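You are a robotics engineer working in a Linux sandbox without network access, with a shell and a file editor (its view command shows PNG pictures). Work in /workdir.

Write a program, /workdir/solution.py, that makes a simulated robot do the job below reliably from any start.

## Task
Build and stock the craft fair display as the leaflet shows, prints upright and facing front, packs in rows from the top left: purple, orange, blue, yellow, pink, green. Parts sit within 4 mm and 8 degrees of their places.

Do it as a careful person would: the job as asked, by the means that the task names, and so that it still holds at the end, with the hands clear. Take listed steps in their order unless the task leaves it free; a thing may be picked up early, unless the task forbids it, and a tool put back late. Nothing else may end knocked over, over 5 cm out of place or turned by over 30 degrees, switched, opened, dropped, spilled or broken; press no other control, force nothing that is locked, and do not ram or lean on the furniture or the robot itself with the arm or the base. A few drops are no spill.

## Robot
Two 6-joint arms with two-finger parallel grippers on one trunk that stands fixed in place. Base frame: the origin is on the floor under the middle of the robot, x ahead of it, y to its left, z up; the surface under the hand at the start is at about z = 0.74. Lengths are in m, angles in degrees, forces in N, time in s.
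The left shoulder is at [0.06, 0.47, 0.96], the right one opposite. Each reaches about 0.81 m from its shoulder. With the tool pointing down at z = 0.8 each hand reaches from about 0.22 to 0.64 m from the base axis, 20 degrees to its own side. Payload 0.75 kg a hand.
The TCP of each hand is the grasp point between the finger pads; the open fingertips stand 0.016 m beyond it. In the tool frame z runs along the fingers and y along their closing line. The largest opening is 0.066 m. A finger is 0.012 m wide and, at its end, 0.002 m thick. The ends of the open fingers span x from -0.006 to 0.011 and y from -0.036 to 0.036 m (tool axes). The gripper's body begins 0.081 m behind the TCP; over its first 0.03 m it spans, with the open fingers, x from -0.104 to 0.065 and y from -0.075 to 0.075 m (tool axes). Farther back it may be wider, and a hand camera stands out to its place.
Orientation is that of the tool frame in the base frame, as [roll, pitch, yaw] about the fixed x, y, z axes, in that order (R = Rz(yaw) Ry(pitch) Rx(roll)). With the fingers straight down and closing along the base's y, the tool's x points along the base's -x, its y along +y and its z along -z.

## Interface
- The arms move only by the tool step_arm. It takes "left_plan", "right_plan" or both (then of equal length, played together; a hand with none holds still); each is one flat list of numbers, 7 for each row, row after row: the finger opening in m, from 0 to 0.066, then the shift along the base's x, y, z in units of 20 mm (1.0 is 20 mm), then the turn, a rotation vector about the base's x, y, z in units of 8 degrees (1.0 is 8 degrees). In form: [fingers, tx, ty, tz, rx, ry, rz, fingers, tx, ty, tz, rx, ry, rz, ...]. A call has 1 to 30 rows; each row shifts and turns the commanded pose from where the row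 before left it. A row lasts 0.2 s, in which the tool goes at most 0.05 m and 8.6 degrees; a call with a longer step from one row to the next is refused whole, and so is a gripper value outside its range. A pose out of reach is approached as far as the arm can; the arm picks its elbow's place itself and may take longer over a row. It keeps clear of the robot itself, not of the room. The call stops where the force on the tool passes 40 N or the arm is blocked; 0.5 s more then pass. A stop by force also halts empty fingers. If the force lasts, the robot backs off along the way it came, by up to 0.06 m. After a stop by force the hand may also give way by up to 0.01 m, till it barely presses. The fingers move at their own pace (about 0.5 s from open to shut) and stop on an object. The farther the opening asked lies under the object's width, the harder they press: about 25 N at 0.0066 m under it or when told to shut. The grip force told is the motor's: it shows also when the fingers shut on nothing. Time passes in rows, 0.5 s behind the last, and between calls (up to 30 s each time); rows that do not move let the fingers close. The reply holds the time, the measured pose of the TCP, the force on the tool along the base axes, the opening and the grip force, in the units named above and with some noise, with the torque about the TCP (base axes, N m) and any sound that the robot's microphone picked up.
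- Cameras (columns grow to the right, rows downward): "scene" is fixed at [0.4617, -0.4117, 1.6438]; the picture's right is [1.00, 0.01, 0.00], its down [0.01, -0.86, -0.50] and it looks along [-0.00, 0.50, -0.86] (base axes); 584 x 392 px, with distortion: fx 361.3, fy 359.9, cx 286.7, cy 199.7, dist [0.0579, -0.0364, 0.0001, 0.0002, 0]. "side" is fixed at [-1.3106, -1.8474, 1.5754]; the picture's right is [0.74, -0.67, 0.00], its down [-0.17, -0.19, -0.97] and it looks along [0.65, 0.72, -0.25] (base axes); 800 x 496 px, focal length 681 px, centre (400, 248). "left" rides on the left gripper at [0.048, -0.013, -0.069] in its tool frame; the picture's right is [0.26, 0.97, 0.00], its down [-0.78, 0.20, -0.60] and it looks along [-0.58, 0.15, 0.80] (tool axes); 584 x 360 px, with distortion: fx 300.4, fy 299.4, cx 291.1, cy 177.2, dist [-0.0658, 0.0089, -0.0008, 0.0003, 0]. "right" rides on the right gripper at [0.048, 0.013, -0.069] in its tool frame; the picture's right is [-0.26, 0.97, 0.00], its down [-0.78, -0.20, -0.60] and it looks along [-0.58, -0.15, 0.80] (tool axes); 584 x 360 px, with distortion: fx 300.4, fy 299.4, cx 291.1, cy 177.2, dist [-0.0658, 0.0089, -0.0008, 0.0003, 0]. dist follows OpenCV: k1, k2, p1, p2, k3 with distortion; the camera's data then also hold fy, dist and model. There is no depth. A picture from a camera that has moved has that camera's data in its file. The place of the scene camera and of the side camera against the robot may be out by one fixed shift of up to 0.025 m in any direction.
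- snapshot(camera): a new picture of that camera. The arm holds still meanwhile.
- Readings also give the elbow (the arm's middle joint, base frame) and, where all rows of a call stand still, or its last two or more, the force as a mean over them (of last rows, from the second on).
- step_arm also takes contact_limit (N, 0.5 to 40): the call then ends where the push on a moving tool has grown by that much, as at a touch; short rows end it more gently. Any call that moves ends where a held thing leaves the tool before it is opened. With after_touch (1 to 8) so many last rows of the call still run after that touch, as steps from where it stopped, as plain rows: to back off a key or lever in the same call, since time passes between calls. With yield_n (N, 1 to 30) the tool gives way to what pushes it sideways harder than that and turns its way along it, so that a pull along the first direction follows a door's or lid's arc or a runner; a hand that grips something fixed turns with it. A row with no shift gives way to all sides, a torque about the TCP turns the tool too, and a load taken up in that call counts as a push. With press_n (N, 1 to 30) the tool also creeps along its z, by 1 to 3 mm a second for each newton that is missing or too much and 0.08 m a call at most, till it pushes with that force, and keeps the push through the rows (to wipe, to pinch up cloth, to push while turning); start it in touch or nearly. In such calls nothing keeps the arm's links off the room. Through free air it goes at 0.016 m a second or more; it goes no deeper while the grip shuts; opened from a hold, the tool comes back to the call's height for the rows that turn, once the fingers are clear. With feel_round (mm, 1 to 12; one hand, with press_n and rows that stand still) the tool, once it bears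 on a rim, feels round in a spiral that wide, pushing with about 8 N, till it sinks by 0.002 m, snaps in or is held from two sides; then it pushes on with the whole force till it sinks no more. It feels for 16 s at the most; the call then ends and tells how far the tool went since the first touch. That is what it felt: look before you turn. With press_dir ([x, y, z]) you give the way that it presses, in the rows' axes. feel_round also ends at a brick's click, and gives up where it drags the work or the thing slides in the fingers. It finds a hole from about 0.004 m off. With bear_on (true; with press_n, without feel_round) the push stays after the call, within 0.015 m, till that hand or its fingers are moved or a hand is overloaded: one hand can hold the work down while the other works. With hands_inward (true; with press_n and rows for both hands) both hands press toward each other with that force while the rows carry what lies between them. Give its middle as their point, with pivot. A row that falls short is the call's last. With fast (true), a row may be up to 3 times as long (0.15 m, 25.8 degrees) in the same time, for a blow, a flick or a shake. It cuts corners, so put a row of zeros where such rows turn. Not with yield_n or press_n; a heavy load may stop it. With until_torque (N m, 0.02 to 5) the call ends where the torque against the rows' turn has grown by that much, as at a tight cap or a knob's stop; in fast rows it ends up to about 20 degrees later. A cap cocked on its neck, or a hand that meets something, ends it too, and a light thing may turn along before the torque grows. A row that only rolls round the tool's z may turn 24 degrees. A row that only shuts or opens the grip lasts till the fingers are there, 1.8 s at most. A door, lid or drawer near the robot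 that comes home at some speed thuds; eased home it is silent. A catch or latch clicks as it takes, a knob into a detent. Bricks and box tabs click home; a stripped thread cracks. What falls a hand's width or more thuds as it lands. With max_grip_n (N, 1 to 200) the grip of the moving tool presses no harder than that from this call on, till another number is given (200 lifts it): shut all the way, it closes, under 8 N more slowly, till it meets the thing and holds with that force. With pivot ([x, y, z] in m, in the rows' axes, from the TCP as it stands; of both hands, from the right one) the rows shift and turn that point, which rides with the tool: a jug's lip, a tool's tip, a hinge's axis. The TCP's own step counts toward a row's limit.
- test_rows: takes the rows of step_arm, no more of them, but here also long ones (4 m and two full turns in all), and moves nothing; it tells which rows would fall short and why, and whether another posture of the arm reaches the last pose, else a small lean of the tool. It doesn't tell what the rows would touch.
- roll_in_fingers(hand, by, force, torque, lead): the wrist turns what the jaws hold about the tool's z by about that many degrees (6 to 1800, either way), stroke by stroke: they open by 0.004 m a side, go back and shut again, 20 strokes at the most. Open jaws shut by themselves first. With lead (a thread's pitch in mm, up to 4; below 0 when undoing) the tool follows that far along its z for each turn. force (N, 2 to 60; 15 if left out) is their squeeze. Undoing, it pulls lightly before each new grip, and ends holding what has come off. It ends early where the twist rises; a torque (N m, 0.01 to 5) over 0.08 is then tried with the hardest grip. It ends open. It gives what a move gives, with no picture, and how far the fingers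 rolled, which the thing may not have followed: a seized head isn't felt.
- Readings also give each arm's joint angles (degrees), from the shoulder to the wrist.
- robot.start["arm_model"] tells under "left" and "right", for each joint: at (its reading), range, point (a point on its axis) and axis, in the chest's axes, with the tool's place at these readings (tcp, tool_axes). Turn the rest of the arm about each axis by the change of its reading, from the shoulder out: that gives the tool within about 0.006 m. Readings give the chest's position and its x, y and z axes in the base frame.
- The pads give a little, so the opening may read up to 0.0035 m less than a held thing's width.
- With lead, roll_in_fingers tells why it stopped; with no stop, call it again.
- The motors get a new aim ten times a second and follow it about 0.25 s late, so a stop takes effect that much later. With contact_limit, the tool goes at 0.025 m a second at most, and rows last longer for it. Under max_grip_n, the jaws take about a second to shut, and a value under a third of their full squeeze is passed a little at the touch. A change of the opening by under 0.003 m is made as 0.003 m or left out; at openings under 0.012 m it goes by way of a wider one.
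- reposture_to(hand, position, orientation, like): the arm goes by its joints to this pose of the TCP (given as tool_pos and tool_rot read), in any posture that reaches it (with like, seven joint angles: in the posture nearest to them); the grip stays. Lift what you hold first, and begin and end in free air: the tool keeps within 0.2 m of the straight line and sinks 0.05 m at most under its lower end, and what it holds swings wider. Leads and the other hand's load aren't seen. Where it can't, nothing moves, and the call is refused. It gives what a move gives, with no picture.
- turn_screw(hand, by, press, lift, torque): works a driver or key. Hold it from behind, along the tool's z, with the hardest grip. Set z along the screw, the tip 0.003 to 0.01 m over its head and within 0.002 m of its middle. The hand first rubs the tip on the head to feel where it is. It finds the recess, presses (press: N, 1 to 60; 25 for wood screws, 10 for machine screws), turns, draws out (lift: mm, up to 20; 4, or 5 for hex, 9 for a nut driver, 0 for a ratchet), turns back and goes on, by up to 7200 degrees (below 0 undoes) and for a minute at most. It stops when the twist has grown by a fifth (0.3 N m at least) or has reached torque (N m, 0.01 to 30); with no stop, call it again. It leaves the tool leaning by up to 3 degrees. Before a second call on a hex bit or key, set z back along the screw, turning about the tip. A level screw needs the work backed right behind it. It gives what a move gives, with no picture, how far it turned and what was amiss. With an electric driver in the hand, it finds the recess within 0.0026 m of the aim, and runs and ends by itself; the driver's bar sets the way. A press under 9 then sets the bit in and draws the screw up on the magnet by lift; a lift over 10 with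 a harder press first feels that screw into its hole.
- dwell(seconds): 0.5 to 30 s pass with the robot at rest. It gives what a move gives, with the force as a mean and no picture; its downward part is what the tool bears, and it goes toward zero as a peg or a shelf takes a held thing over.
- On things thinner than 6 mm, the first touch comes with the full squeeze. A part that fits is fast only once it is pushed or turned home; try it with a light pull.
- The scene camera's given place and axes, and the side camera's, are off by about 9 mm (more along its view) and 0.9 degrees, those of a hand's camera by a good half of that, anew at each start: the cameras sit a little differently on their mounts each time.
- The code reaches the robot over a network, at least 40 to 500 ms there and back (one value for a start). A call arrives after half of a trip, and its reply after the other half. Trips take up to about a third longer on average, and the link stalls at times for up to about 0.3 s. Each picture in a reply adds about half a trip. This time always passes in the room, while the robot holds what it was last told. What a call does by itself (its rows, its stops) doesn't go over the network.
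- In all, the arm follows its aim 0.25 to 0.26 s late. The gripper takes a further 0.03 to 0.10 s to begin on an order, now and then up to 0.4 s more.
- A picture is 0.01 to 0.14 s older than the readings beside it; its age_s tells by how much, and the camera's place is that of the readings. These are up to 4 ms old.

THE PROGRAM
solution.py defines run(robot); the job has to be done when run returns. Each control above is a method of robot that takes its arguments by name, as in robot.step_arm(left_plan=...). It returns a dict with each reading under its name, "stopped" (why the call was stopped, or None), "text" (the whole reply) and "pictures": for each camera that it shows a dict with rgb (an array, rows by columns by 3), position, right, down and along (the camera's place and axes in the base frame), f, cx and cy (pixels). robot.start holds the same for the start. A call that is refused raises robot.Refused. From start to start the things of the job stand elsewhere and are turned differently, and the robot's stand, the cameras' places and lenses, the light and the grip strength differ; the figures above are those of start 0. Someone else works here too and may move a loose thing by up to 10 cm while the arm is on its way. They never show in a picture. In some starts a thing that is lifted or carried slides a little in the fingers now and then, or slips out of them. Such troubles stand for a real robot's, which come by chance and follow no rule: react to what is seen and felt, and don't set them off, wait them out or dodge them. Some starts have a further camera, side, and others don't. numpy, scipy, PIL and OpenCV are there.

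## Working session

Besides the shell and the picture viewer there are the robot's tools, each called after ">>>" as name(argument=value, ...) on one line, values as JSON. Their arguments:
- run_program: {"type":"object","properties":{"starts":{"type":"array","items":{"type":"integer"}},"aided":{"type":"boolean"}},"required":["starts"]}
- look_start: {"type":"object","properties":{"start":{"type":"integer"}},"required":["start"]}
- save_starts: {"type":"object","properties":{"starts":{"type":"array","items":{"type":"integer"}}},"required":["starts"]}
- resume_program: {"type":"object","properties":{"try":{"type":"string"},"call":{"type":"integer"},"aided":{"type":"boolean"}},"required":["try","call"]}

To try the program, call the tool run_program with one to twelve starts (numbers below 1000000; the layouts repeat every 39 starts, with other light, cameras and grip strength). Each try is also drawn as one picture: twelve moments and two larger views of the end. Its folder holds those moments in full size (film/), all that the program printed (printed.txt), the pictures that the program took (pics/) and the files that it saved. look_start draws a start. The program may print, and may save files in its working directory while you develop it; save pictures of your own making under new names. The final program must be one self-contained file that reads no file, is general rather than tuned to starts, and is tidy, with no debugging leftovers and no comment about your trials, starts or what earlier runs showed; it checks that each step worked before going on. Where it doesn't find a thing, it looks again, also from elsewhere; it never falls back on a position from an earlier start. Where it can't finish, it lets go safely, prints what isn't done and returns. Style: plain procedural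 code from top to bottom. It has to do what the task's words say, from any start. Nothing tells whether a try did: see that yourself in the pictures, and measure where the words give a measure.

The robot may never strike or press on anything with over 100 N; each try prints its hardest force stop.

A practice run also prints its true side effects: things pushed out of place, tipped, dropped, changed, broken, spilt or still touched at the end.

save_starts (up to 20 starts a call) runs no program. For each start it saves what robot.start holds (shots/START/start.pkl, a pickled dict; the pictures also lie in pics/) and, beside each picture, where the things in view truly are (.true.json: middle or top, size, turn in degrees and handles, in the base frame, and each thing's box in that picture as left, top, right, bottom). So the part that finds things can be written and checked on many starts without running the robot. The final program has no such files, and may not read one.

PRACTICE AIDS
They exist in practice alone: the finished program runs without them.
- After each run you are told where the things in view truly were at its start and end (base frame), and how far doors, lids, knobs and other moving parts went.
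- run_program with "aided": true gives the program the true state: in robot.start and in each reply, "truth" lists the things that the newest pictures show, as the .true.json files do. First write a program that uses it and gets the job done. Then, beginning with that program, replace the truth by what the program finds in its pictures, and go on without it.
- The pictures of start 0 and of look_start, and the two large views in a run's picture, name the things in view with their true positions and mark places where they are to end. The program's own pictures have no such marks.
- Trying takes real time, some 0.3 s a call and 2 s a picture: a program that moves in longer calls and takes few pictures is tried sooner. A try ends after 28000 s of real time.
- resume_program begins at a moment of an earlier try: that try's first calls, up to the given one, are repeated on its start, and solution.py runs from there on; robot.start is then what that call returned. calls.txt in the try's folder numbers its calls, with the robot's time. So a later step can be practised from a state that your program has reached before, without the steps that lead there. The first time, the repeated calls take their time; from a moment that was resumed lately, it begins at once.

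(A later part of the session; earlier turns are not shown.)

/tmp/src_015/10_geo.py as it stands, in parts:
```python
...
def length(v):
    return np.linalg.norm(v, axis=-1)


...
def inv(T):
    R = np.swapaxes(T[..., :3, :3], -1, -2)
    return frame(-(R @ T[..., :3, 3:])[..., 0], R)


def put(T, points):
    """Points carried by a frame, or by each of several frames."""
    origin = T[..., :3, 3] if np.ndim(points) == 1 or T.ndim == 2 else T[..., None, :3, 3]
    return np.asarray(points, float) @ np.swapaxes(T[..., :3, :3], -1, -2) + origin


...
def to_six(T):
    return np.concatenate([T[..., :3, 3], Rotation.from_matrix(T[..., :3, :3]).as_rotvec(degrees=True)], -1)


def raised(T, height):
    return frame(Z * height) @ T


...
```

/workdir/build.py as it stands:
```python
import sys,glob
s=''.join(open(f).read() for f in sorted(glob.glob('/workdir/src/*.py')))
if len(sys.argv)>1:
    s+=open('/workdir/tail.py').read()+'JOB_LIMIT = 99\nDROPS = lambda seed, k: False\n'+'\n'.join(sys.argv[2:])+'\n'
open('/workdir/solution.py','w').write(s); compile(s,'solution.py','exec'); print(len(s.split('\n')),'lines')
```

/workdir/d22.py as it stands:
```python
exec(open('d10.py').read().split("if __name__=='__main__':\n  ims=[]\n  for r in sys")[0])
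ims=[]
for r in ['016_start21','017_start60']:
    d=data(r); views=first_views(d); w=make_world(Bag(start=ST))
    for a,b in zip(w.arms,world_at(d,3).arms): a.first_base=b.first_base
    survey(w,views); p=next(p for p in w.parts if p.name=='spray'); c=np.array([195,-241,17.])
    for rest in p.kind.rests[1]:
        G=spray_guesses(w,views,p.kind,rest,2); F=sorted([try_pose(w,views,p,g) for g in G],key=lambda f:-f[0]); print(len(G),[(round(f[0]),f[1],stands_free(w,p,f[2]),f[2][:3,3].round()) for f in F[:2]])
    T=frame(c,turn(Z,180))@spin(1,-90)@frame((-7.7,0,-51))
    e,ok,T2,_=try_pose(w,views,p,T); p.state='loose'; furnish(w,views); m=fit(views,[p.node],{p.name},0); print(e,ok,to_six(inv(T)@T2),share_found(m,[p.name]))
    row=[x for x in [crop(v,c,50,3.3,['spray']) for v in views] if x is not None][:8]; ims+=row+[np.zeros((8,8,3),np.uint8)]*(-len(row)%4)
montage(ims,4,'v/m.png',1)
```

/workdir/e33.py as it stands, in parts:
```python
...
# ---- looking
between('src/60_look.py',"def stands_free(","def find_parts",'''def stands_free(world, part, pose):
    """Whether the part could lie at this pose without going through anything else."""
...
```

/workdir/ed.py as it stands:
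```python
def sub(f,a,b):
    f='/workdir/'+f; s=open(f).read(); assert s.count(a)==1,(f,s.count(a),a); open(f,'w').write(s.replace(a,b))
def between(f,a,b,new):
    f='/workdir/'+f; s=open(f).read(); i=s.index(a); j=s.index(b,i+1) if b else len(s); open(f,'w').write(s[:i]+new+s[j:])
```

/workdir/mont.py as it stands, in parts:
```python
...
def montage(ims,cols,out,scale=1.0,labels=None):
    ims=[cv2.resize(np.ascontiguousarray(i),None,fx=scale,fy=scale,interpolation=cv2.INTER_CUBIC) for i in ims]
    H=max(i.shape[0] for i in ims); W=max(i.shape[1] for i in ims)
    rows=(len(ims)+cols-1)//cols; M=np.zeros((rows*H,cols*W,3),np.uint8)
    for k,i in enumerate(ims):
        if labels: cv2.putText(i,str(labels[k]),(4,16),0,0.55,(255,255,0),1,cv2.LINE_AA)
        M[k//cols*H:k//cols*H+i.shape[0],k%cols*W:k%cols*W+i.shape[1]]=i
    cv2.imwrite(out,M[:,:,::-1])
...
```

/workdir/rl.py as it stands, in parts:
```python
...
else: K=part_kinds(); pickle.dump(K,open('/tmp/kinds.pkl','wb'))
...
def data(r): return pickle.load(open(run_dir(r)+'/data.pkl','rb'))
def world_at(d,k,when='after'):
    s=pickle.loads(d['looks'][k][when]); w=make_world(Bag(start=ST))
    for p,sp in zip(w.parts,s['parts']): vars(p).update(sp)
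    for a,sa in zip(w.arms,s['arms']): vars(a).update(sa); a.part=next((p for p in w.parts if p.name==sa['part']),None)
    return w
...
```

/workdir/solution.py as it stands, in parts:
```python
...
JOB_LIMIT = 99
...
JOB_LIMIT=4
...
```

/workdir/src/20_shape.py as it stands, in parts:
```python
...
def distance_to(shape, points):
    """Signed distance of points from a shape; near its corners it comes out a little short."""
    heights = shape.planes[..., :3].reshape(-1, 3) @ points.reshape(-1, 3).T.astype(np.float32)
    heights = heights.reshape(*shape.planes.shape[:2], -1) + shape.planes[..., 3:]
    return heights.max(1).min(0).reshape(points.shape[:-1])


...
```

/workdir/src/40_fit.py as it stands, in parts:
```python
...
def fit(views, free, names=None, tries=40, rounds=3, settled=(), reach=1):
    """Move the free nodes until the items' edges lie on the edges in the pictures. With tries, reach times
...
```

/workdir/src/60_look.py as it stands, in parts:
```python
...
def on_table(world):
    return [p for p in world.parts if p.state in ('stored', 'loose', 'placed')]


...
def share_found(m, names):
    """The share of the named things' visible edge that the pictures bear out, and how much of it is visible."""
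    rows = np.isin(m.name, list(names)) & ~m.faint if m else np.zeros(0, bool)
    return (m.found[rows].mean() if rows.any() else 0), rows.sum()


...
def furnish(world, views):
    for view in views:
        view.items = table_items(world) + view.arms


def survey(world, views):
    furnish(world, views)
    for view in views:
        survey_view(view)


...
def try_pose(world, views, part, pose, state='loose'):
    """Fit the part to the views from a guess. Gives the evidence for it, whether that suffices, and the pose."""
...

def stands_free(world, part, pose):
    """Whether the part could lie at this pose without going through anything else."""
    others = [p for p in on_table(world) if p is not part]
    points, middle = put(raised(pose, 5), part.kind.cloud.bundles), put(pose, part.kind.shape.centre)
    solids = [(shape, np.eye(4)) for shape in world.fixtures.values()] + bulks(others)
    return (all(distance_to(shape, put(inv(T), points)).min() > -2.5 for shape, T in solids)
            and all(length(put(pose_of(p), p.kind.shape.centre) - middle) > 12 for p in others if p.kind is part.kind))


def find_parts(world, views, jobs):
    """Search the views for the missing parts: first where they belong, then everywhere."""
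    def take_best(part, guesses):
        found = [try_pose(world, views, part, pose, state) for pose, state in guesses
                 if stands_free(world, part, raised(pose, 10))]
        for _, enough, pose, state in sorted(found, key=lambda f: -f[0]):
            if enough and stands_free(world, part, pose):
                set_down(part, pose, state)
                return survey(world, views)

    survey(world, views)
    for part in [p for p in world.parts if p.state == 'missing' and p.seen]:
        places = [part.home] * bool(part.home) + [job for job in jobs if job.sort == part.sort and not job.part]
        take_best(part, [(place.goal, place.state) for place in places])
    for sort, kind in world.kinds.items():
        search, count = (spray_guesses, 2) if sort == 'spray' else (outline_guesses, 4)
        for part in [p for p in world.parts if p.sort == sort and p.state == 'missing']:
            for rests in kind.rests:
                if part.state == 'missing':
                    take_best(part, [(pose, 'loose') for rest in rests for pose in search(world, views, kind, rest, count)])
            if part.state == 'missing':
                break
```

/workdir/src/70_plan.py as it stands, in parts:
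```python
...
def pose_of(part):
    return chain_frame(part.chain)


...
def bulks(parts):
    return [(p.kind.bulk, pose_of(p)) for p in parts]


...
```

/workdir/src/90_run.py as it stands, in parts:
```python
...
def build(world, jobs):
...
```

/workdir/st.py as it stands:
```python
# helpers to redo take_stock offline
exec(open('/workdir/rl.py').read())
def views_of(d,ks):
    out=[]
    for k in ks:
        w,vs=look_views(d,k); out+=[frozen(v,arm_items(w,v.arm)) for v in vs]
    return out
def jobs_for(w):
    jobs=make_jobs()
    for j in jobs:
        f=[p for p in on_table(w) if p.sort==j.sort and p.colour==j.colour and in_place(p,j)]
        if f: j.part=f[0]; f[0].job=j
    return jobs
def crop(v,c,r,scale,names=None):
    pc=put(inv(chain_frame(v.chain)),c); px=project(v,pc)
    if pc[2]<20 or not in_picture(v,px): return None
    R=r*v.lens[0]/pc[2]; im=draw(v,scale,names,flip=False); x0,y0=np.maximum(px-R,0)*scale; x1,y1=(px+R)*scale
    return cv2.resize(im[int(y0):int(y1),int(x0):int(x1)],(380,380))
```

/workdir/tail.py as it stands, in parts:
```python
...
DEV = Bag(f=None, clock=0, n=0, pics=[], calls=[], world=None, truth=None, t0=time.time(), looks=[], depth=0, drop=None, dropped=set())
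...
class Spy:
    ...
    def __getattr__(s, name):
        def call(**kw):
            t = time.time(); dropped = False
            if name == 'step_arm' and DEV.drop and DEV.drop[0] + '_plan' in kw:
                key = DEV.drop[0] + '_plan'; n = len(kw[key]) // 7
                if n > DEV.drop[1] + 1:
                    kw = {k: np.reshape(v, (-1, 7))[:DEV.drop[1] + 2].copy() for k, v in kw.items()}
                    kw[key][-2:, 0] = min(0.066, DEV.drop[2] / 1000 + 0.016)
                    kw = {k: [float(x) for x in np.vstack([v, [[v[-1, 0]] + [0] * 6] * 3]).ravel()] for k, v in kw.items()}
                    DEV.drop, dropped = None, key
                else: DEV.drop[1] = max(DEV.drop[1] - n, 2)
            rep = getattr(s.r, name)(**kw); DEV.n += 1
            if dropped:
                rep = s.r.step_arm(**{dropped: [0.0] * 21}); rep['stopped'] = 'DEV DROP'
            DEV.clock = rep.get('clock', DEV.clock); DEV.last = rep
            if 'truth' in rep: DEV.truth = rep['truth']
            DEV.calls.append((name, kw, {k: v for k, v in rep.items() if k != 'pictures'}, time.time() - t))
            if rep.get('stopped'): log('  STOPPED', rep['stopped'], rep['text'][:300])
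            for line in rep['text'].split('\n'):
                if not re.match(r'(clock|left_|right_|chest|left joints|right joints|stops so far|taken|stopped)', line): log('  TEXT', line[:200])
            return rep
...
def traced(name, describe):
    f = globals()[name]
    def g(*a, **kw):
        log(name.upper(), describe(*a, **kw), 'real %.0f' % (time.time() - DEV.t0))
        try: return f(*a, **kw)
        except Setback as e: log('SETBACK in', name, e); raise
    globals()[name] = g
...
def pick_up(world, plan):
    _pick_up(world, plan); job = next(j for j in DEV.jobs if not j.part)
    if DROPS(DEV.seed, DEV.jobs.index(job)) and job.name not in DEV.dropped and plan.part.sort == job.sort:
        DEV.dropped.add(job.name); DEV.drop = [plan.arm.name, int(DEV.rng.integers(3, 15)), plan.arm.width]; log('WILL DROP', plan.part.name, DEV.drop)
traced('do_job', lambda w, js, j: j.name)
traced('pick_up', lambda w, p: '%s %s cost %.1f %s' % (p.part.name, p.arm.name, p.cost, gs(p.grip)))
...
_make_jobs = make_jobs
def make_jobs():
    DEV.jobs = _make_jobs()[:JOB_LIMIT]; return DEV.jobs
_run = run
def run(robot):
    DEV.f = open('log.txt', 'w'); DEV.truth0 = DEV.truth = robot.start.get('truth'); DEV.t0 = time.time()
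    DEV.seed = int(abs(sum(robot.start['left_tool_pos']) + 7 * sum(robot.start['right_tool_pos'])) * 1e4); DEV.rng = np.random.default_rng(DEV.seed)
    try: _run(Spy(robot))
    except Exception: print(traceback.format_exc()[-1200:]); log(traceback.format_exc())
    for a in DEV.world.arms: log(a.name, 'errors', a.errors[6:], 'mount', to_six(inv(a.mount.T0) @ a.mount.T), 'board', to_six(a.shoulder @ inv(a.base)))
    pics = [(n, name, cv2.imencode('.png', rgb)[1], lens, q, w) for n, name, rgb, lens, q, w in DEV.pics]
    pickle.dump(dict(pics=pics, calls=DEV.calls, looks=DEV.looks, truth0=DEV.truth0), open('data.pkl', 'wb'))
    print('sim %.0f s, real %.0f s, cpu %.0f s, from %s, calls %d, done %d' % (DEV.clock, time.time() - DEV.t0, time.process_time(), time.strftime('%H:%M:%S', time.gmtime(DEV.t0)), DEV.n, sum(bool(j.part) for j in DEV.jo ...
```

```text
truly, at the start (base frame, m): stepped side middle [0.511, -0.149, 0.831], turned -90.0 degrees; stepped side middle [0.511, -0.197, 0.831], turned -90.0 degrees; slotted shelf middle [0.331, 0.425, 0.759], turned 103.0 degrees; slotted shelf middle [0.435, 0.368, 0.759], turned -90.0 degrees; slotted shelf middle [0.531, 0.39, 0.759], turned -88.0 degrees; navy sign middle [0.58, 0.366, 0.782], turned -90.0 degrees; pink sticker pack middle [0.57, -0.259, 0.781], turned -90.0 degrees; green sticker pack middle [0.38, -0.337, 0.781], turned -90.0 degrees; blue sticker pack middle [0.57, -0.337, 0.781], turned -90.0 degrees; yellow sticker pack middle [0.475, -0.259, 0.781], turned -90.0 degrees; purple sticker pack middle [0.38, -0.259, 0.781], turned -90.0 degrees; orange sticker pack middle [0.475, -0.337, 0.781], turned -90.0 degrees; price tag middle [0.365, 0.186, 0.78], turned -90.0 degrees; purple tester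 spray middle [0.309, -0.34, 0.799], turned 142.0 degrees; display board middle [0.465, 0.056, 0.752], turned -90.0 degrees; display base middle [0.495, 0.056, 0.755], turned -90.0 degrees
truly, at the end (base frame, m): stepped side middle [0.511, -0.149, 0.831], turned -90.0 degrees; stepped side middle [0.511, -0.197, 0.831], turned -90.0 degrees; slotted shelf middle [0.331, 0.425, 0.759], turned 103.0 degrees; slotted shelf middle [0.435, 0.368, 0.759], turned -90.0 degrees; slotted shelf middle [0.531, 0.39, 0.759], turned -88.0 degrees; navy sign middle [0.58, 0.366, 0.782], turned -90.0 degrees; pink sticker pack middle [0.57, -0.259, 0.781], turned -90.0 degrees; green sticker pack middle [0.38, -0.337, 0.781], turned -90.0 degrees; blue sticker pack middle [0.57, -0.337, 0.781], turned -90.0 degrees; yellow sticker pack middle [0.475, -0.259, 0.781], turned -90.0 degrees; purple sticker pack middle [0.38, -0.259, 0.781], turned -90.0 degrees; orange sticker pack middle [0.475, -0.337, 0.781], turned -90.0 degrees; price tag middle [0.365, 0.186, 0.78], turned -90.0 degrees; purple tester spray middle [0.309, -0.34, 0.799], turned 142.0 degrees; folded blue t-shirt middle [0.83, -0.313, 0.771], turned -89.0 degrees; blue mask filter middle [0.74, -0.72, 0.903], its own corners [[0.695, -0.663, 0.903], [0.706, -0.783, 0.903], [0.785, -0.776, 0.903], [0.775, -0.656, 0.903]], 100% lying open
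(world, jobs)
    ~~~~~^^^^^^^^^^^^^
  File "solution.py", line 2223, in build
    do_job(world, jobs, job)
    ~~~~~~^^^^^^^^^^^^^^^^^^
  File "solution.py", line 2327, in g
    try: return f(*a, **kw)
                ~^^^^^^^^^^
  File "solution.py", line 2105, in do_job
    elif job.setbacks < 3 and clear_the_way(world, jobs, job):
                              ~~~~~~~~~~~~~^^^^^^^^^^^^^^^^^^
  File "solution.py", line 2086, in clear_the_way
    if part.state == 'loose' and not part.home and part.sort != job.sort and in_the_way(world, jobs, part):
                                                                             ~~~~~~~~~~^^^^^^^^^^^^^^^^^^^
  File "solution.py", line 2061, in in_the_way
    return room[0] < 20 or ease(world, part, pose, surroundings_at(world, jobs, part)) > ease(world, part, pose, standing(world, part)) + 12
                                                   ~~~~~~~~~~~~~~~^^^^^^^^^^^^^^^^^^^
  File "solution.py", line 2047, in surroundings_at
    earlier = jobs[:max(k for k, job in enumerate(jobs) if job.sort == part.sort)]
                    ~~~^^^^^^^^^^^^^^^^^^^^^^^^^^^^^^^^^^^^^^^^^^^^^^^^^^^^^^^^^^
ValueError: max() iterable argument is empty

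sim 35 s, real 232 s, cpu 43 s, from 03:30:05, calls 21, done 0

start 47: the program ran to its end; ended at 30 s after 18 calls; force stops 0; side effects: none; picture: runs/018_start47/film.png
truly, at the start (base frame, m): stepped side middle [0.511, -0.149, 0.831], turned -90.0 degrees; stepped side middle [0.511, -0.197, 0.831], turned -90.0 degrees; slotted shelf middle [0.38, 0.37, 0.759], turned -88.0 degrees; slotted shelf middle [0.321, 0.362, 0.759], turned -91.0 degrees; slotted shelf middle [0.498, 0.353, 0.759], turned -57.0 degrees; navy sign middle [0.58, 0.366, 0.782], turned -90.0 degrees; pink sticker pack middle [0.57, -0.259, 0.781], turned -90.0 degrees; green sticker pack middle [0.38, -0.337, 0.781], turned -90.0 degrees; blue sticker pack middle [0.57, -0.337, 0.781], turned -90.0 degrees; yellow sticker pack middle [0.475, -0.259, 0.781], turned -90.0 degrees; purple sticker pack middle [0.38, -0.259, 0.781], turned -90.0 degrees; orange sticker pack middle [0.475, -0.337, 0.781], turned -90.0 degrees; price tag middle [0.365, 0.186, 0.78], turned -90.0 degrees; purple tester spray middle [0.325, -0.35, 0.799], turned 17.0 degrees; display board middle [0.465, 0.056, 0.752], turned -90.0 degrees; display base middle [0.495, 0.056, 0.755], turned -90.0 degrees
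truly, at the end (base frame, m): stepped side middle [0.511, -0.149, 0.831], turned -90.0 degrees; stepped side middle [0.511, -0.197, 0.831], turned -90.0 degrees; slotted shelf middle [0.38, 0.37, 0.759], turned -88.0 degrees; slotted shelf middle [0.321, 0.362, 0.759], turned -91.0 degrees; slotted shelf middle [0.498, 0.353, 0.759], turned -57.0 degrees; navy sign middle [0.58, 0.366, 0.782], turned -90.0 degrees; pink sticker pack middle [0.57, -0.259, 0.781], turned -90.0 degrees; green sticker pack middle [0.38, -0.337, 0.781], turned -90.0 degrees; blue sticker pack middle [0.57, -0.337, 0.781], turned -90.0 degrees; yellow sticker pack middle [0.475, -0.259, 0.781], turned -90.0 degrees; purple sticker pack middle [0.38, -0.259, 0.781], turned -90.0 degrees; orange sticker pack middle [0.475, -0.337, 0.781], turned -90.0 degrees; price tag middle [0.365, 0.186, 0.78], turned -90.0 degrees; purple tester spray middle [0.325, -0.35, 0.799], turned 17.0 degrees; folded blue t-shirt middle [0.83, -0.314, 0.771], turned -89.0 degrees; folded pink t-shirt middle [0.84, -0.31, 0.75], turned -91.0 degrees
(world, jobs)
    ~~~~~^^^^^^^^^^^^^
  File "solution.py", line 2223, in build
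    do_job(world, jobs, job)
    ~~~~~~^^^^^^^^^^^^^^^^^^
  File "solution.py", line 2327, in g
    try: return f(*a, **kw)
                ~^^^^^^^^^^
  File "solution.py", line 2105, in do_job
    elif job.setbacks < 3 and clear_the_way(world, jobs, job):
                              ~~~~~~~~~~~~~^^^^^^^^^^^^^^^^^^
  File "solution.py", line 2086, in clear_the_way
    if part.state == 'loose' and not part.home and part.sort != job.sort and in_the_way(world, jobs, part):
                                                                             ~~~~~~~~~~^^^^^^^^^^^^^^^^^^^
  File "solution.py", line 2061, in in_the_way
    return room[0] < 20 or ease(world, part, pose, surroundings_at(world, jobs, part)) > ease(world, part, pose, standing(world, part)) + 12
                                                   ~~~~~~~~~~~~~~~^^^^^^^^^^^^^^^^^^^
  File "solution.py", line 2047, in surroundings_at
    earlier = jobs[:max(k for k, job in enumerate(jobs) if job.sort == part.sort)]
                    ~~~^^^^^^^^^^^^^^^^^^^^^^^^^^^^^^^^^^^^^^^^^^^^^^^^^^^^^^^^^^
ValueError: max() iterable argument is empty

sim 30 s, real 213 s, cpu 40 s, from 03:30:05, calls 18, done 0

start 49: the program ran to its end; ended at 34 s after 19 calls; force stops 0; side effects: none; picture: runs/018_start49/film.png
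truly, at the start (base frame, m): stepped side middle [0.511, -0.099, 0.831], turned -90.0 degrees; stepped side middle [0.511, -0.147, 0.831], turned -90.0 degrees; slotted shelf middle [0.311, 0.472, 0.759], turned -80.0 degrees; slotted shelf middle [0.435, 0.418, 0.759], turned -90.0 degrees; slotted shelf middle [0.49, 0.416, 0.759], turned -92.0 degrees; navy sign middle [0.58, 0.416, 0.782], turned -90.0 degrees; pink sticker pack middle [0.57, -0.209, 0.781], turned -90.0 degrees; green sticker pack middle [0.38, -0.287, 0.781], turned -90.0 degrees; blue sticker pack middle [0.57, -0.287, 0.781], turned -90.0 degrees; yellow sticker pack middle [0.475, -0.209, 0.781], turned -90.0 degrees; purple sticker pack middle [0.38, -0.209, 0.781], turned -90.0 degrees; orange sticker pack middle [0.475, -0.287, 0.781], turned -90.0 degrees; price tag middle [0.365, 0.236, 0.78], turned -90.0 degrees; purple tester spray middle [0.324, 0.078, 0.799], turned -134.0 degrees; display base middle [0.495, 0.106, 0.755], turned -90.0 degrees; white mask filter middle [0.72, -0.85, 0.903], its own corners [[0.689, -0.785, 0.903], [0.672, -0.904, 0.903], [0.751, -0.915, 0.903], [0.768, -0.796, 0.903]], 100% lying open
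truly, at the end (base frame, m): stepped side middle [0.511, -0.099, 0.831], turned -90.0 degrees; stepped side middle [0.511, -0.147, 0.831], turned -90.0 degrees; slotted shelf middle [0.311, 0.472, 0.759], turned -80.0 degrees; slotted shelf middle [0.435, 0.418, 0.759], turned -90.0 degrees; slotted shelf middle [0.49, 0.416, 0.759], turned -92.0 degrees; navy sign middle [0.58, 0.416, 0.782], turned -90.0 degrees; pink sticker pack middle [0.57, -0.209, 0.781], turned -90.0 degrees; green sticker pack middle [0.38, -0.287, 0.781], turned -90.0 degrees; blue sticker pack middle [0.57, -0.287, 0.781], turned -90.0 degrees; yellow sticker pack middle [0.475, -0.209, 0.781], turned -90.0 degrees; purple sticker pack middle [0.38, -0.209, 0.781], turned -90.0 degrees; orange sticker pack middle [0.475, -0.287, 0.781], turned -90.0 degrees; price tag middle [0.365, 0.236, 0.78], turned -90.0 degrees; purple tester spray middle [0.324, 0.078, 0.799], turned -134.0 degrees; folded blue t-shirt middle [0.83, -0.264, 0.771], turned -89.0 degrees; folded pink t-shirt middle [0.84, -0.26, 0.75], turned -91.0 degrees
(world, jobs)
    ~~~~~^^^^^^^^^^^^^
  File "solution.py", line 2223, in build
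    do_job(world, jobs, job)
    ~~~~~~^^^^^^^^^^^^^^^^^^
  File "solution.py", line 2327, in g
    try: return f(*a, **kw)
                ~^^^^^^^^^^
  File "solution.py", line 2105, in do_job
    elif job.setbacks < 3 and clear_the_way(world, jobs, job):
                              ~~~~~~~~~~~~~^^^^^^^^^^^^^^^^^^
  File "solution.py", line 2086, in clear_the_way
    if part.state == 'loose' and not part.home and part.sort != job.sort and in_the_way(world, jobs, part):
                                                                             ~~~~~~~~~~^^^^^^^^^^^^^^^^^^^
  File "solution.py", line 2061, in in_the_way
    return room[0] < 20 or ease(world, part, pose, surroundings_at(world, jobs, part)) > ease(world, part, pose, standing(world, part)) + 12
                                                   ~~~~~~~~~~~~~~~^^^^^^^^^^^^^^^^^^^
  File "solution.py", line 2047, in surroundings_at
    earlier = jobs[:max(k for k, job in enumerate(jobs) if job.sort == part.sort)]
                    ~~~^^^^^^^^^^^^^^^^^^^^^^^^^^^^^^^^^^^^^^^^^^^^^^^^^^^^^^^^^^
ValueError: max() iterable argument is empty

sim 32 s, real 227 s, cpu 41 s, from 03:30:05, calls 19, done 0
```

```bash
cd /workdir && python - <<'EOF'
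exec(open('ed.py').read())
sub('tail.py',"DEV.jobs = _make_jobs()[:JOB_LIMIT]; return DEV.jobs","DEV.jobs = _make_jobs(); return DEV.jobs")
sub('tail.py',"traced('do_job'","""class Enough(BaseException): pass
_do_job = do_job
def do_job(world, jobs, job):
    if jobs.index(job) >= JOB_LIMIT: raise Enough
    return _do_job(world, jobs, job)
traced('do_job'""")
sub('tail.py',"    except Exception: print(","    except Enough: print('enough')\n    except Exception: print(")
EOF
sed -i 's/jobs.index(job) >= JOB_LIMIT/[j.name for j in jobs].index(job.name) >= JOB_LIMIT/; s/DEV.jobs.index(job)/[j.name for j in DEV.jobs].index(job.name)/' tail.py
python build.py dev 'JOB_LIMIT=3' 'DROPS=lambda seed,k: k in (0,1,2)' 'MOST_SETBACKS=5'
```

```text
2379 lines
```

>>> run_program(starts=[18], aided=true)

```text
start 18: the program ran to its end; ended at 309 s after 116 calls; force stops 0; side effects: none; picture: runs/019_start18/film.png
truly, at the start (base frame, m): stepped side middle [0.511, -0.149, 0.831], turned -90.0 degrees; stepped side middle [0.511, -0.197, 0.831], turned -90.0 degrees; slotted shelf middle [0.38, 0.37, 0.759], turned -88.0 degrees; slotted shelf middle [0.437, 0.424, 0.759], turned -96.0 degrees; slotted shelf middle [0.325, 0.406, 0.759], turned -90.0 degrees; navy sign middle [0.58, 0.366, 0.782], turned -90.0 degrees; pink sticker pack middle [0.57, -0.259, 0.781], turned -90.0 degrees; green sticker pack middle [0.38, -0.337, 0.781], turned -90.0 degrees; blue sticker pack middle [0.57, -0.337, 0.781], turned -90.0 degrees; yellow sticker pack middle [0.475, -0.259, 0.781], turned -90.0 degrees; purple sticker pack middle [0.38, -0.259, 0.781], turned -90.0 degrees; orange sticker pack middle [0.475, -0.337, 0.781], turned -90.0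 degrees; price tag middle [0.365, 0.186, 0.78], turned -90.0 degrees; purple tester spray middle [0.325, -0.315, 0.799], turned 44.0 degrees; display board middle [0.465, 0.056, 0.752], turned -90.0 degrees; display base middle [0.495, 0.056, 0.755], turned -90.0 degrees
truly, at the end (base frame, m): stepped side middle [0.495, 0.141, 0.831], turned -90.0 degrees; stepped side middle [0.51, -0.197, 0.831], turned -90.0 degrees; slotted shelf middle [0.38, 0.37, 0.759], turned -88.0 degrees; slotted shelf middle [0.437, 0.424, 0.759], turned -96.0 degrees; slotted shelf middle [0.325, 0.406, 0.759], turned -90.0 degrees; navy sign middle [0.58, 0.366, 0.782], turned -90.0 degrees; pink sticker pack middle [0.57, -0.259, 0.781], turned -90.0 degrees; green sticker pack middle [0.38, -0.337, 0.781], turned -90.0 degrees; blue sticker pack middle [0.57, -0.337, 0.781], turned -90.0 degrees; yellow sticker pack middle [0.475, -0.259, 0.781], turned -90.0 degrees; purple sticker pack middle [0.38, -0.259, 0.781], turned -90.0 degrees; orange sticker pack middle [0.475, -0.337, 0.781], turned -90.0 degrees; price tag middle [0.365, 0.186, 0.78], turned -90.0 degrees; purple tester spray middle [0.325, -0.315, 0.799], turned 44.0 degrees
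left side: the side 1 has slipped out
right side: the side 2 has slipped out
right side: no way to take the part
right side: no way to take the part
right side: no way to take the part
right side: no way to take the part
Not done: right side, bottom shelf, middle shelf, top shelf, sign, purple pack, orange pack, blue pack, yellow pack, pink pack, green pack, tester spray, price tag
sim 309 s, real 454 s, cpu 100 s, from 03:35:45, calls 114, done 1
```

```bash
cd /workdir && grep -vE "play n|look#|real [0-9]+$" runs/019_start18/log.txt | grep -vE "shelf|spray" | cut -c1-170 | head -40; grep -E "PICK_UP|HAND_OVER" runs/019_start18/log.txt | cut -c1-150
```

```text
  30.7 TAKE_STOCK
  30.7   stock 27s [('pack 1', 'stored', 'purple'), ('pack 2', 'stored', 'green'), ('pack 3', 'stored', 'yellow'), ('pack 4', 'stored', 'orange'), ('pack 5', 'stored', 'p
  73.5        side 1 stored 0.55/65 at [  15.1 -205.1    3.    -0.    -0.2    0. ] moved [ 0.1 -0.1  0.  -0.  -0.2  0. ]
  82.8 WILL DROP side 1 ['right', 12, 5.3]
  89.0   STOPPED DEV DROP clock: 89.0
left_tool_pos: [0.4644, 0.1827, 1.0193]
left_tool_rot: [-166.2, -7.4, -143.7]
left_ft_force: [-5.5, 4.1, -1.9]
left_mean force: [-6.57, 4.09, -1.8]
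left_moment: [-0.02, 0.19, -0.05]
left_width: 0.066
left_grasp_force: 0.0
left_joint angles: [30.6, 20.4, 0.0, 71.3, 12.4, 78.5, 66.3]
left_
  89.0 SETBACK in hand_over the side 1 has slipped out
  89.0 SETBACK in do_job the side 1 has slipped out
  89.0 TAKE_STOCK
 105.2   stock 9s [('pack 1', 'stored', 'purple'), ('pack 2', 'stored', 'green'), ('pack 3', 'stored', 'yellow'), ('pack 4', 'stored', 'orange'), ('pack 5', 'stored', 'pi
 105.2         side 1 loose [-30.2 -39.5  16.7] [ 38.4 -89.7  86.5]
 120.3        side 1 loose 0.77/125 at [-29.9 -39.5  16.7 -84.2 -37.6  37.7] moved [ 0.2  0.  -0.2 -0.2 -0.1 -0.1]
 139.2        side 1 held 0.87/311 at [-123.2 -122.7  149.   -40.9   22.4   46.2] moved [ 2.3  0.7  0.4  0.1 -0.7  0.1] slip [ 0.5 -0.  -7.3 -0.3 -0.  -0.7]
 158.1        side 1 held 0.91/208 at [-0.4 86.6 44.2 -0.1  0.4  0.2] moved [-0.1 -0.5  0.9 -0.1  0.1 -0.1] slip [ 0.3 -0.   0.3  0.2  0.3  0.2]
 167.9        side 1 held 0.77/140 at [-0.3 84.6  3.   0.  -0.   0. ] moved [0.2 0.3 0.1 0.1 0.2 0.1] slip [ 0.2 -0.1  0.3  0.1  0.5  0.2]
 173.5        side 1 placed 0.82/245 at [-0.3 84.6  2.9 -0.1  0.   0. ] moved [-0.   0.  -0.1 -0.1  0.1  0. ]
 183.5        side 2 stored 0.92/71 at [  15.1 -253.     3.    -0.    -0.2   -0. ] moved [ 0.1 -0.  -0.  -0.  -0.2 -0. ]
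 192.5 WILL DROP side 2 ['right', 12, 5.3]
 199.1   STOPPED DEV DROP clock: 199.1
left_tool_pos: [0.3389, 0.0579, 0.8845]
left_tool_rot: [-135.0, 21.6, 159.7]
left_ft_force: [0.3, -1.0, 2.5]
left_mean force: [0.9, -0.48, 2.44]
left_moment: [-0.03, 0.09, -0.19]
left_width: 0.066
left_grasp_force: 0.0
left_joint angles: [43.1, 20.8, 0.0, 111.9, 76.2, 34.5, -47.8]
left_
 199.1 SETBACK in put_in the side 2 has slipped out
 199.1 SETBACK in do_job the side 2 has slipped out
 199.1 TAKE_STOCK
 231.5   stock 22s []
  30.7 PICK_UP side 1 right cost 13.6 lean0 sink0 w6 p[-26   0  42] a[ 0.87  0.   -0.5 ] c[0.5  0.   0.87] real 79
  82.8 HAND_OVER lean0 sink0 w6 p[10  0 66] a[ 0.  0. -1.] c[-1.  0. -0.] at [-21. -44.  84. -18. -11.  30.] real 124
 105.2 PICK_UP side 1 right cost 16.2 lean0 sink9 w47 p[-10 -12  24] a[0.26 0.97 0.  ] c[-0.97  0.26  0.  ] real 162
 131.0 HAND_OVER lean0 sink0 w6 p[22  0 54] a[ 0.26  0.   -0.97] c[-0.97  0.   -0.26] at [-120. -123.  158.  -40.   21.   47.] real 191
 173.5 PICK_UP side 2 right cost 3.6 lean0 sink0 w6 p[10  0 66] a[ 0.5   0.   -0.87] c[0.87 0.   0.5 ] real 261
```

```bash
cd /workdir && sed -i "s/log('  STOPPED', rep\['stopped'\], rep\['text'\]\[:300\])/log('  STOPPED', rep['stopped'])/" tail.py && awk '$1>=199 && $1<=260' runs/019_start18/log.txt | grep -vE "play n|^left_" | cut -c1-150 | head -30; cat > d24.py <<'EOF'
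exec(open('st.py').read())
d=data('019_start18'); k=len(d['looks'])-1; w=world_at(d,k); jobs=jobs_for(w)
for p in w.parts[:2]: print(p.name,p.state,to_six(pose_of(p)))
print([j.name for j in jobs if j.part])
EOF
OMP_NUM_THREADS=1 python d24.py
```

```text
 199.1   STOPPED DEV DROP clock: 199.1
 199.1 SETBACK in put_in the side 2 has slipped out
 199.1 SETBACK in do_job the side 2 has slipped out
 199.1 GET_CLEAR  real 293
 199.1 TAKE_STOCK
 203.3   look#19 n75 0.2s known 0.88/484 l [ 0.  -0.1 -0.5  0.   0.  -0. ]
 203.3   look#20 n76 0.2s known 0.85/630 r [ 0.3 -0.6 -0.7  0.1 -0.  -0. ]
 210.4   look#21 n78 0.2s known 0.95/391 l [ 0.3 -0.2 -0.1  0.   0.1 -0. ]
 210.4   look#22 n79 0.2s known 0.83/696 r [-0.6  0.1 -0.4  0.   0.1 -0.1]
 215.0   look#23 n81 0.2s known 0.91/579 r [-0.6  0.1 -0.5  0.   0.  -0. ]
 226.2   look#24 n83 0.2s known 0.86/248 l [ 0.4  0.9  0.  -0.   0.  -0.1]
 226.2   look#25 n84 0.2s known 0.74/660 r [ 0.1 -0.1  0.  -0.  -0.  -0. ]
 231.5   look#26 n86 0.2s known 0.93/338 l [ 0.2 -0.2  0.2  0.  -0.   0. ]
 231.5   look#27 n87 0.2s known 0.75/672 r [ 0.3 -0.  -0.6  0.1 -0.   0.1]
 231.5   stock 22s []
 231.5         side 2 loose [-168.9 -549.1  -11. ] [-156.    89.7  -23.9]
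 231.5         shelf 1 loose [-60.9 368.    0.8] [ -8.   -0.1 174.4]
 231.5         shelf 2 loose [-115.1  313.7    0.4] [ 0.3 -0.2  2. ]
 231.5         shelf 3 loose [-170.3  349.8   -0.2] [ 0.5 -0.1  0.3]
 231.5         spray loose [-174.7 -376.    -0. ] [-0.  -0.2 44. ]
 231.5 DO_JOB right side real 350
 231.5 SETBACK in do_job no way to take the part
 231.5 GET_CLEAR  real 352
 231.5 TAKE_STOCK
 248.7   look#28 n89 0.2s known 0.94/397 l [ 0.3 -0.1 -0.1 -0.   0.1 -0. ]
 248.7   look#29 n90 0.2s known 0.80/604 r [ 0.  -0.1 -0.4 -0.   0.   0. ]
 253.9   look#30 n92 0.2s known 0.94/399 l [ 0.2  0.4 -0.2 -0.   0.  -0. ]
 253.9   look#31 n93 0.2s known 0.80/569 r [-0.2  0.2 -0.5  0.   0.  -0. ]
 253.9   stock 4s []
 253.9         side 2 loose [-168.9 -549.3  -11. ] [ 26.4  90.  153.6]
side 1 placed [-0.34 84.58  2.91 -0.07  0.04  0.04]
side 2 loose [-168.99 -549.27  -11.03   -0.07  127.38  127.11]
['left side']
```

```bash
cd /workdir && cat > d24.py <<'EOF'
exec(open('st.py').read())
d=data('019_start18'); w=world_at(d,27); views=views_of(d,range(19,28)); p=w.parts[1]; print(p.state,p.seen)
survey(w,views)
print(try_pose(w,views,p,p.home.goal,'stored')[:2]); p.state='stored'; furnish(w,views); m=fit(views,[p.node],{p.name},0); print(share_found(m,[p.name]),to_six(pose_of(p)), stands_free(w,p,pose_of(p)), stands_free(w,p,raised(p.home.goal,10)))
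ims=[x for x in [crop(v,put(pose_of(p),p.kind.shape.centre),110,2,[p.name]) for v in views] if x is not None][:4]
montage(ims,4,'v/m.png',1)
print([t for t in d['looks'][27]['truth'] if 'side' in t['name']][:1])
EOF
OMP_NUM_THREADS=1 python d24.py
```

```text
missing True
(np.float64(174.25), np.True_)
(np.float64(0.8067796610169492), np.int64(295)) [  14.81 -252.96    2.91   -0.15   -0.16   -0.22] False True
[{'name': 'stepped side', 'centre': [0.495, 0.141, 0.831], 'size': [0.006, 0.141, 0.161], 'yaw': -90.0, 'tilt': 0, 'foot_top_z': [0.751, 0.912]}]
```

View /workdir/v/m.png

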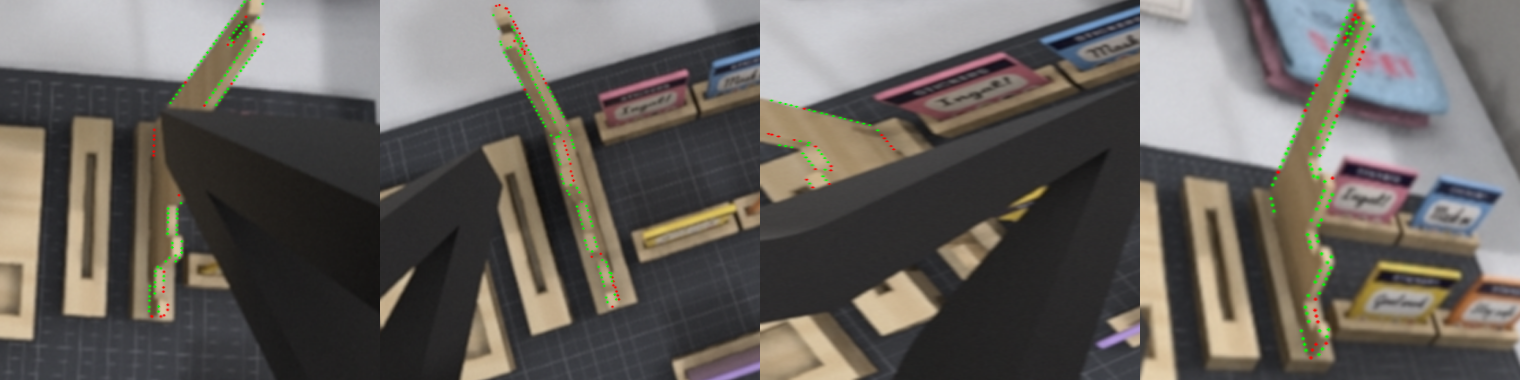

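```bash
cd /workdir && cat > e1.py <<'EOF'
exec(open('ed.py').read())
between('src/60_look.py','def stands_free','def find_parts','''def stands_free(world, part, pose, state, sunk=3.5):
    """Whether the part could be at this pose without going through anything else."""
    others = [p for p in on_table(world) if p is not part]
    points, middle = put(pose, part.kind.cloud.bundles), put(pose, part.kind.shape.centre)
    solids = [(shape, np.eye(4)) for shape in world.fixtures.values()] + bulks(others) if state == 'loose' else []
    depths = [distance_to(shape, put(inv(T), points + lift * Z)).min() + margin
              for shape, T in solids for lift, margin in [(sunk - 1, 1 + 1.5 * (shape.half[2] > 10 and shape.half[0] < 200))]]
    return min(depths, default=0) >= 0 and all(length(put(pose_of(p), p.kind.shape.centre) - middle) > 12 for p in others if p.kind is part.kind)


''')
between('src/60_look.py','def stands_free','def find_parts','''def stands_free(world, part, pose, state):
    """Whether the part could be at this pose without going through anything else."""
    others = [p for p in on_table(world) if p is not part]
    points, middle = put(raised(pose, 2), part.kind.cloud.bundles), put(pose, part.kind.shape.centre)
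    solids = [(shape, np.eye(4)) for shape in world.fixtures.values()] + bulks(others) if state == 'loose' else []
    return (all(distance_to(shape, put(inv(T), points)).min() > -2.5 for shape, T in solids)
            and all(length(put(pose_of(p), p.kind.shape.centre) - middle) > 12 for p in others if p.kind is part.kind))


''')
sub('src/60_look.py','''if stands_free(world, part, raised(pose, 10))]''','''if stands_free(world, part, raised(pose, 13 * (state == 'loose')), state)]''')
sub('src/60_look.py','''if enough and stands_free(world, part, pose):''','''if enough and stands_free(world, part, pose, state):''')
sub('tail.py','''n = len(kw[key]) // 7
                if n > DEV.drop[1] + 1:
                    kw = {k: np.reshape(v, (-1, 7))[:DEV.drop[1] + 2].copy() for k, v in kw.items()}''','''busy = np.flatnonzero(np.abs(np.reshape(kw[key], (-1, 7))[:, 1:]).max(1) > 0.05); n = len(busy)
                if n > DEV.drop[1] + 1:
                    kw = {k: np.reshape(v, (-1, 7))[:busy[DEV.drop[1] + 1] + 1].copy() for k, v in kw.items()}''')
sub('tail.py','integers(3, 15)','integers(2, 11)')
EOF
python e1.py; sed -i 's/stands_free(w,p,f\[2\])/stands_free(w,p,f[2],"loose")/' d22.py; cat > d24.py <<'EOF'
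exec(open('st.py').read())
d=data('019_start18'); w=world_at(d,27); views=views_of(d,range(19,21)); p=w.parts[1]; jobs=jobs_for(w)
find_parts(w,views,jobs); print(p.state,to_six(pose_of(p)))
EOF
OMP_NUM_THREADS=1 python d24.py; OMP_NUM_THREADS=1 python d11.py runs/017_start66 runs/017_start77 runs/017_start36;  python build.py dev 'JOB_LIMIT=3' 'DROPS=lambda seed,k: k in (0,1,2)' 'MOST_SETBACKS=4'
```

```text
stored [  14.88 -252.99    2.99   -0.2    -0.21   -0.26]
017_start66 7 views 24.2 s True 0.52 [283, 193, 179] [193, 162, 89] [162, -46, 36] [81, 79, 79]
      shelf 0.2 y0 t0/0 | shelf 0.3 y-0 t0/0 | shelf 0.4 y-1 t13/14 | spray 1.1 y-1 t0/0
017_start77 7 views 25.0 s True 0.69 [288, 273, 164] [272, 159, 125] [64, -43, -31] [88, 87, 84]
      shelf 1.1 y-0 t2/0 | shelf 0.3 y0 t1/0 | shelf 0.8 y0 t12/14 | spray 1.1 y-1 t0/0
017_start36 8 views 27.2 s True 0.68 [372, 318, 257] [318, 257, 184] [257, 147, 126] [127, 124, 121]
      shelf 0.5 y0 t1/0 | shelf 0.3 y-0 t1/0 | shelf 0.7 y0 t5/0 | spray 0.3 y-1 t0/0
2379 lines
```

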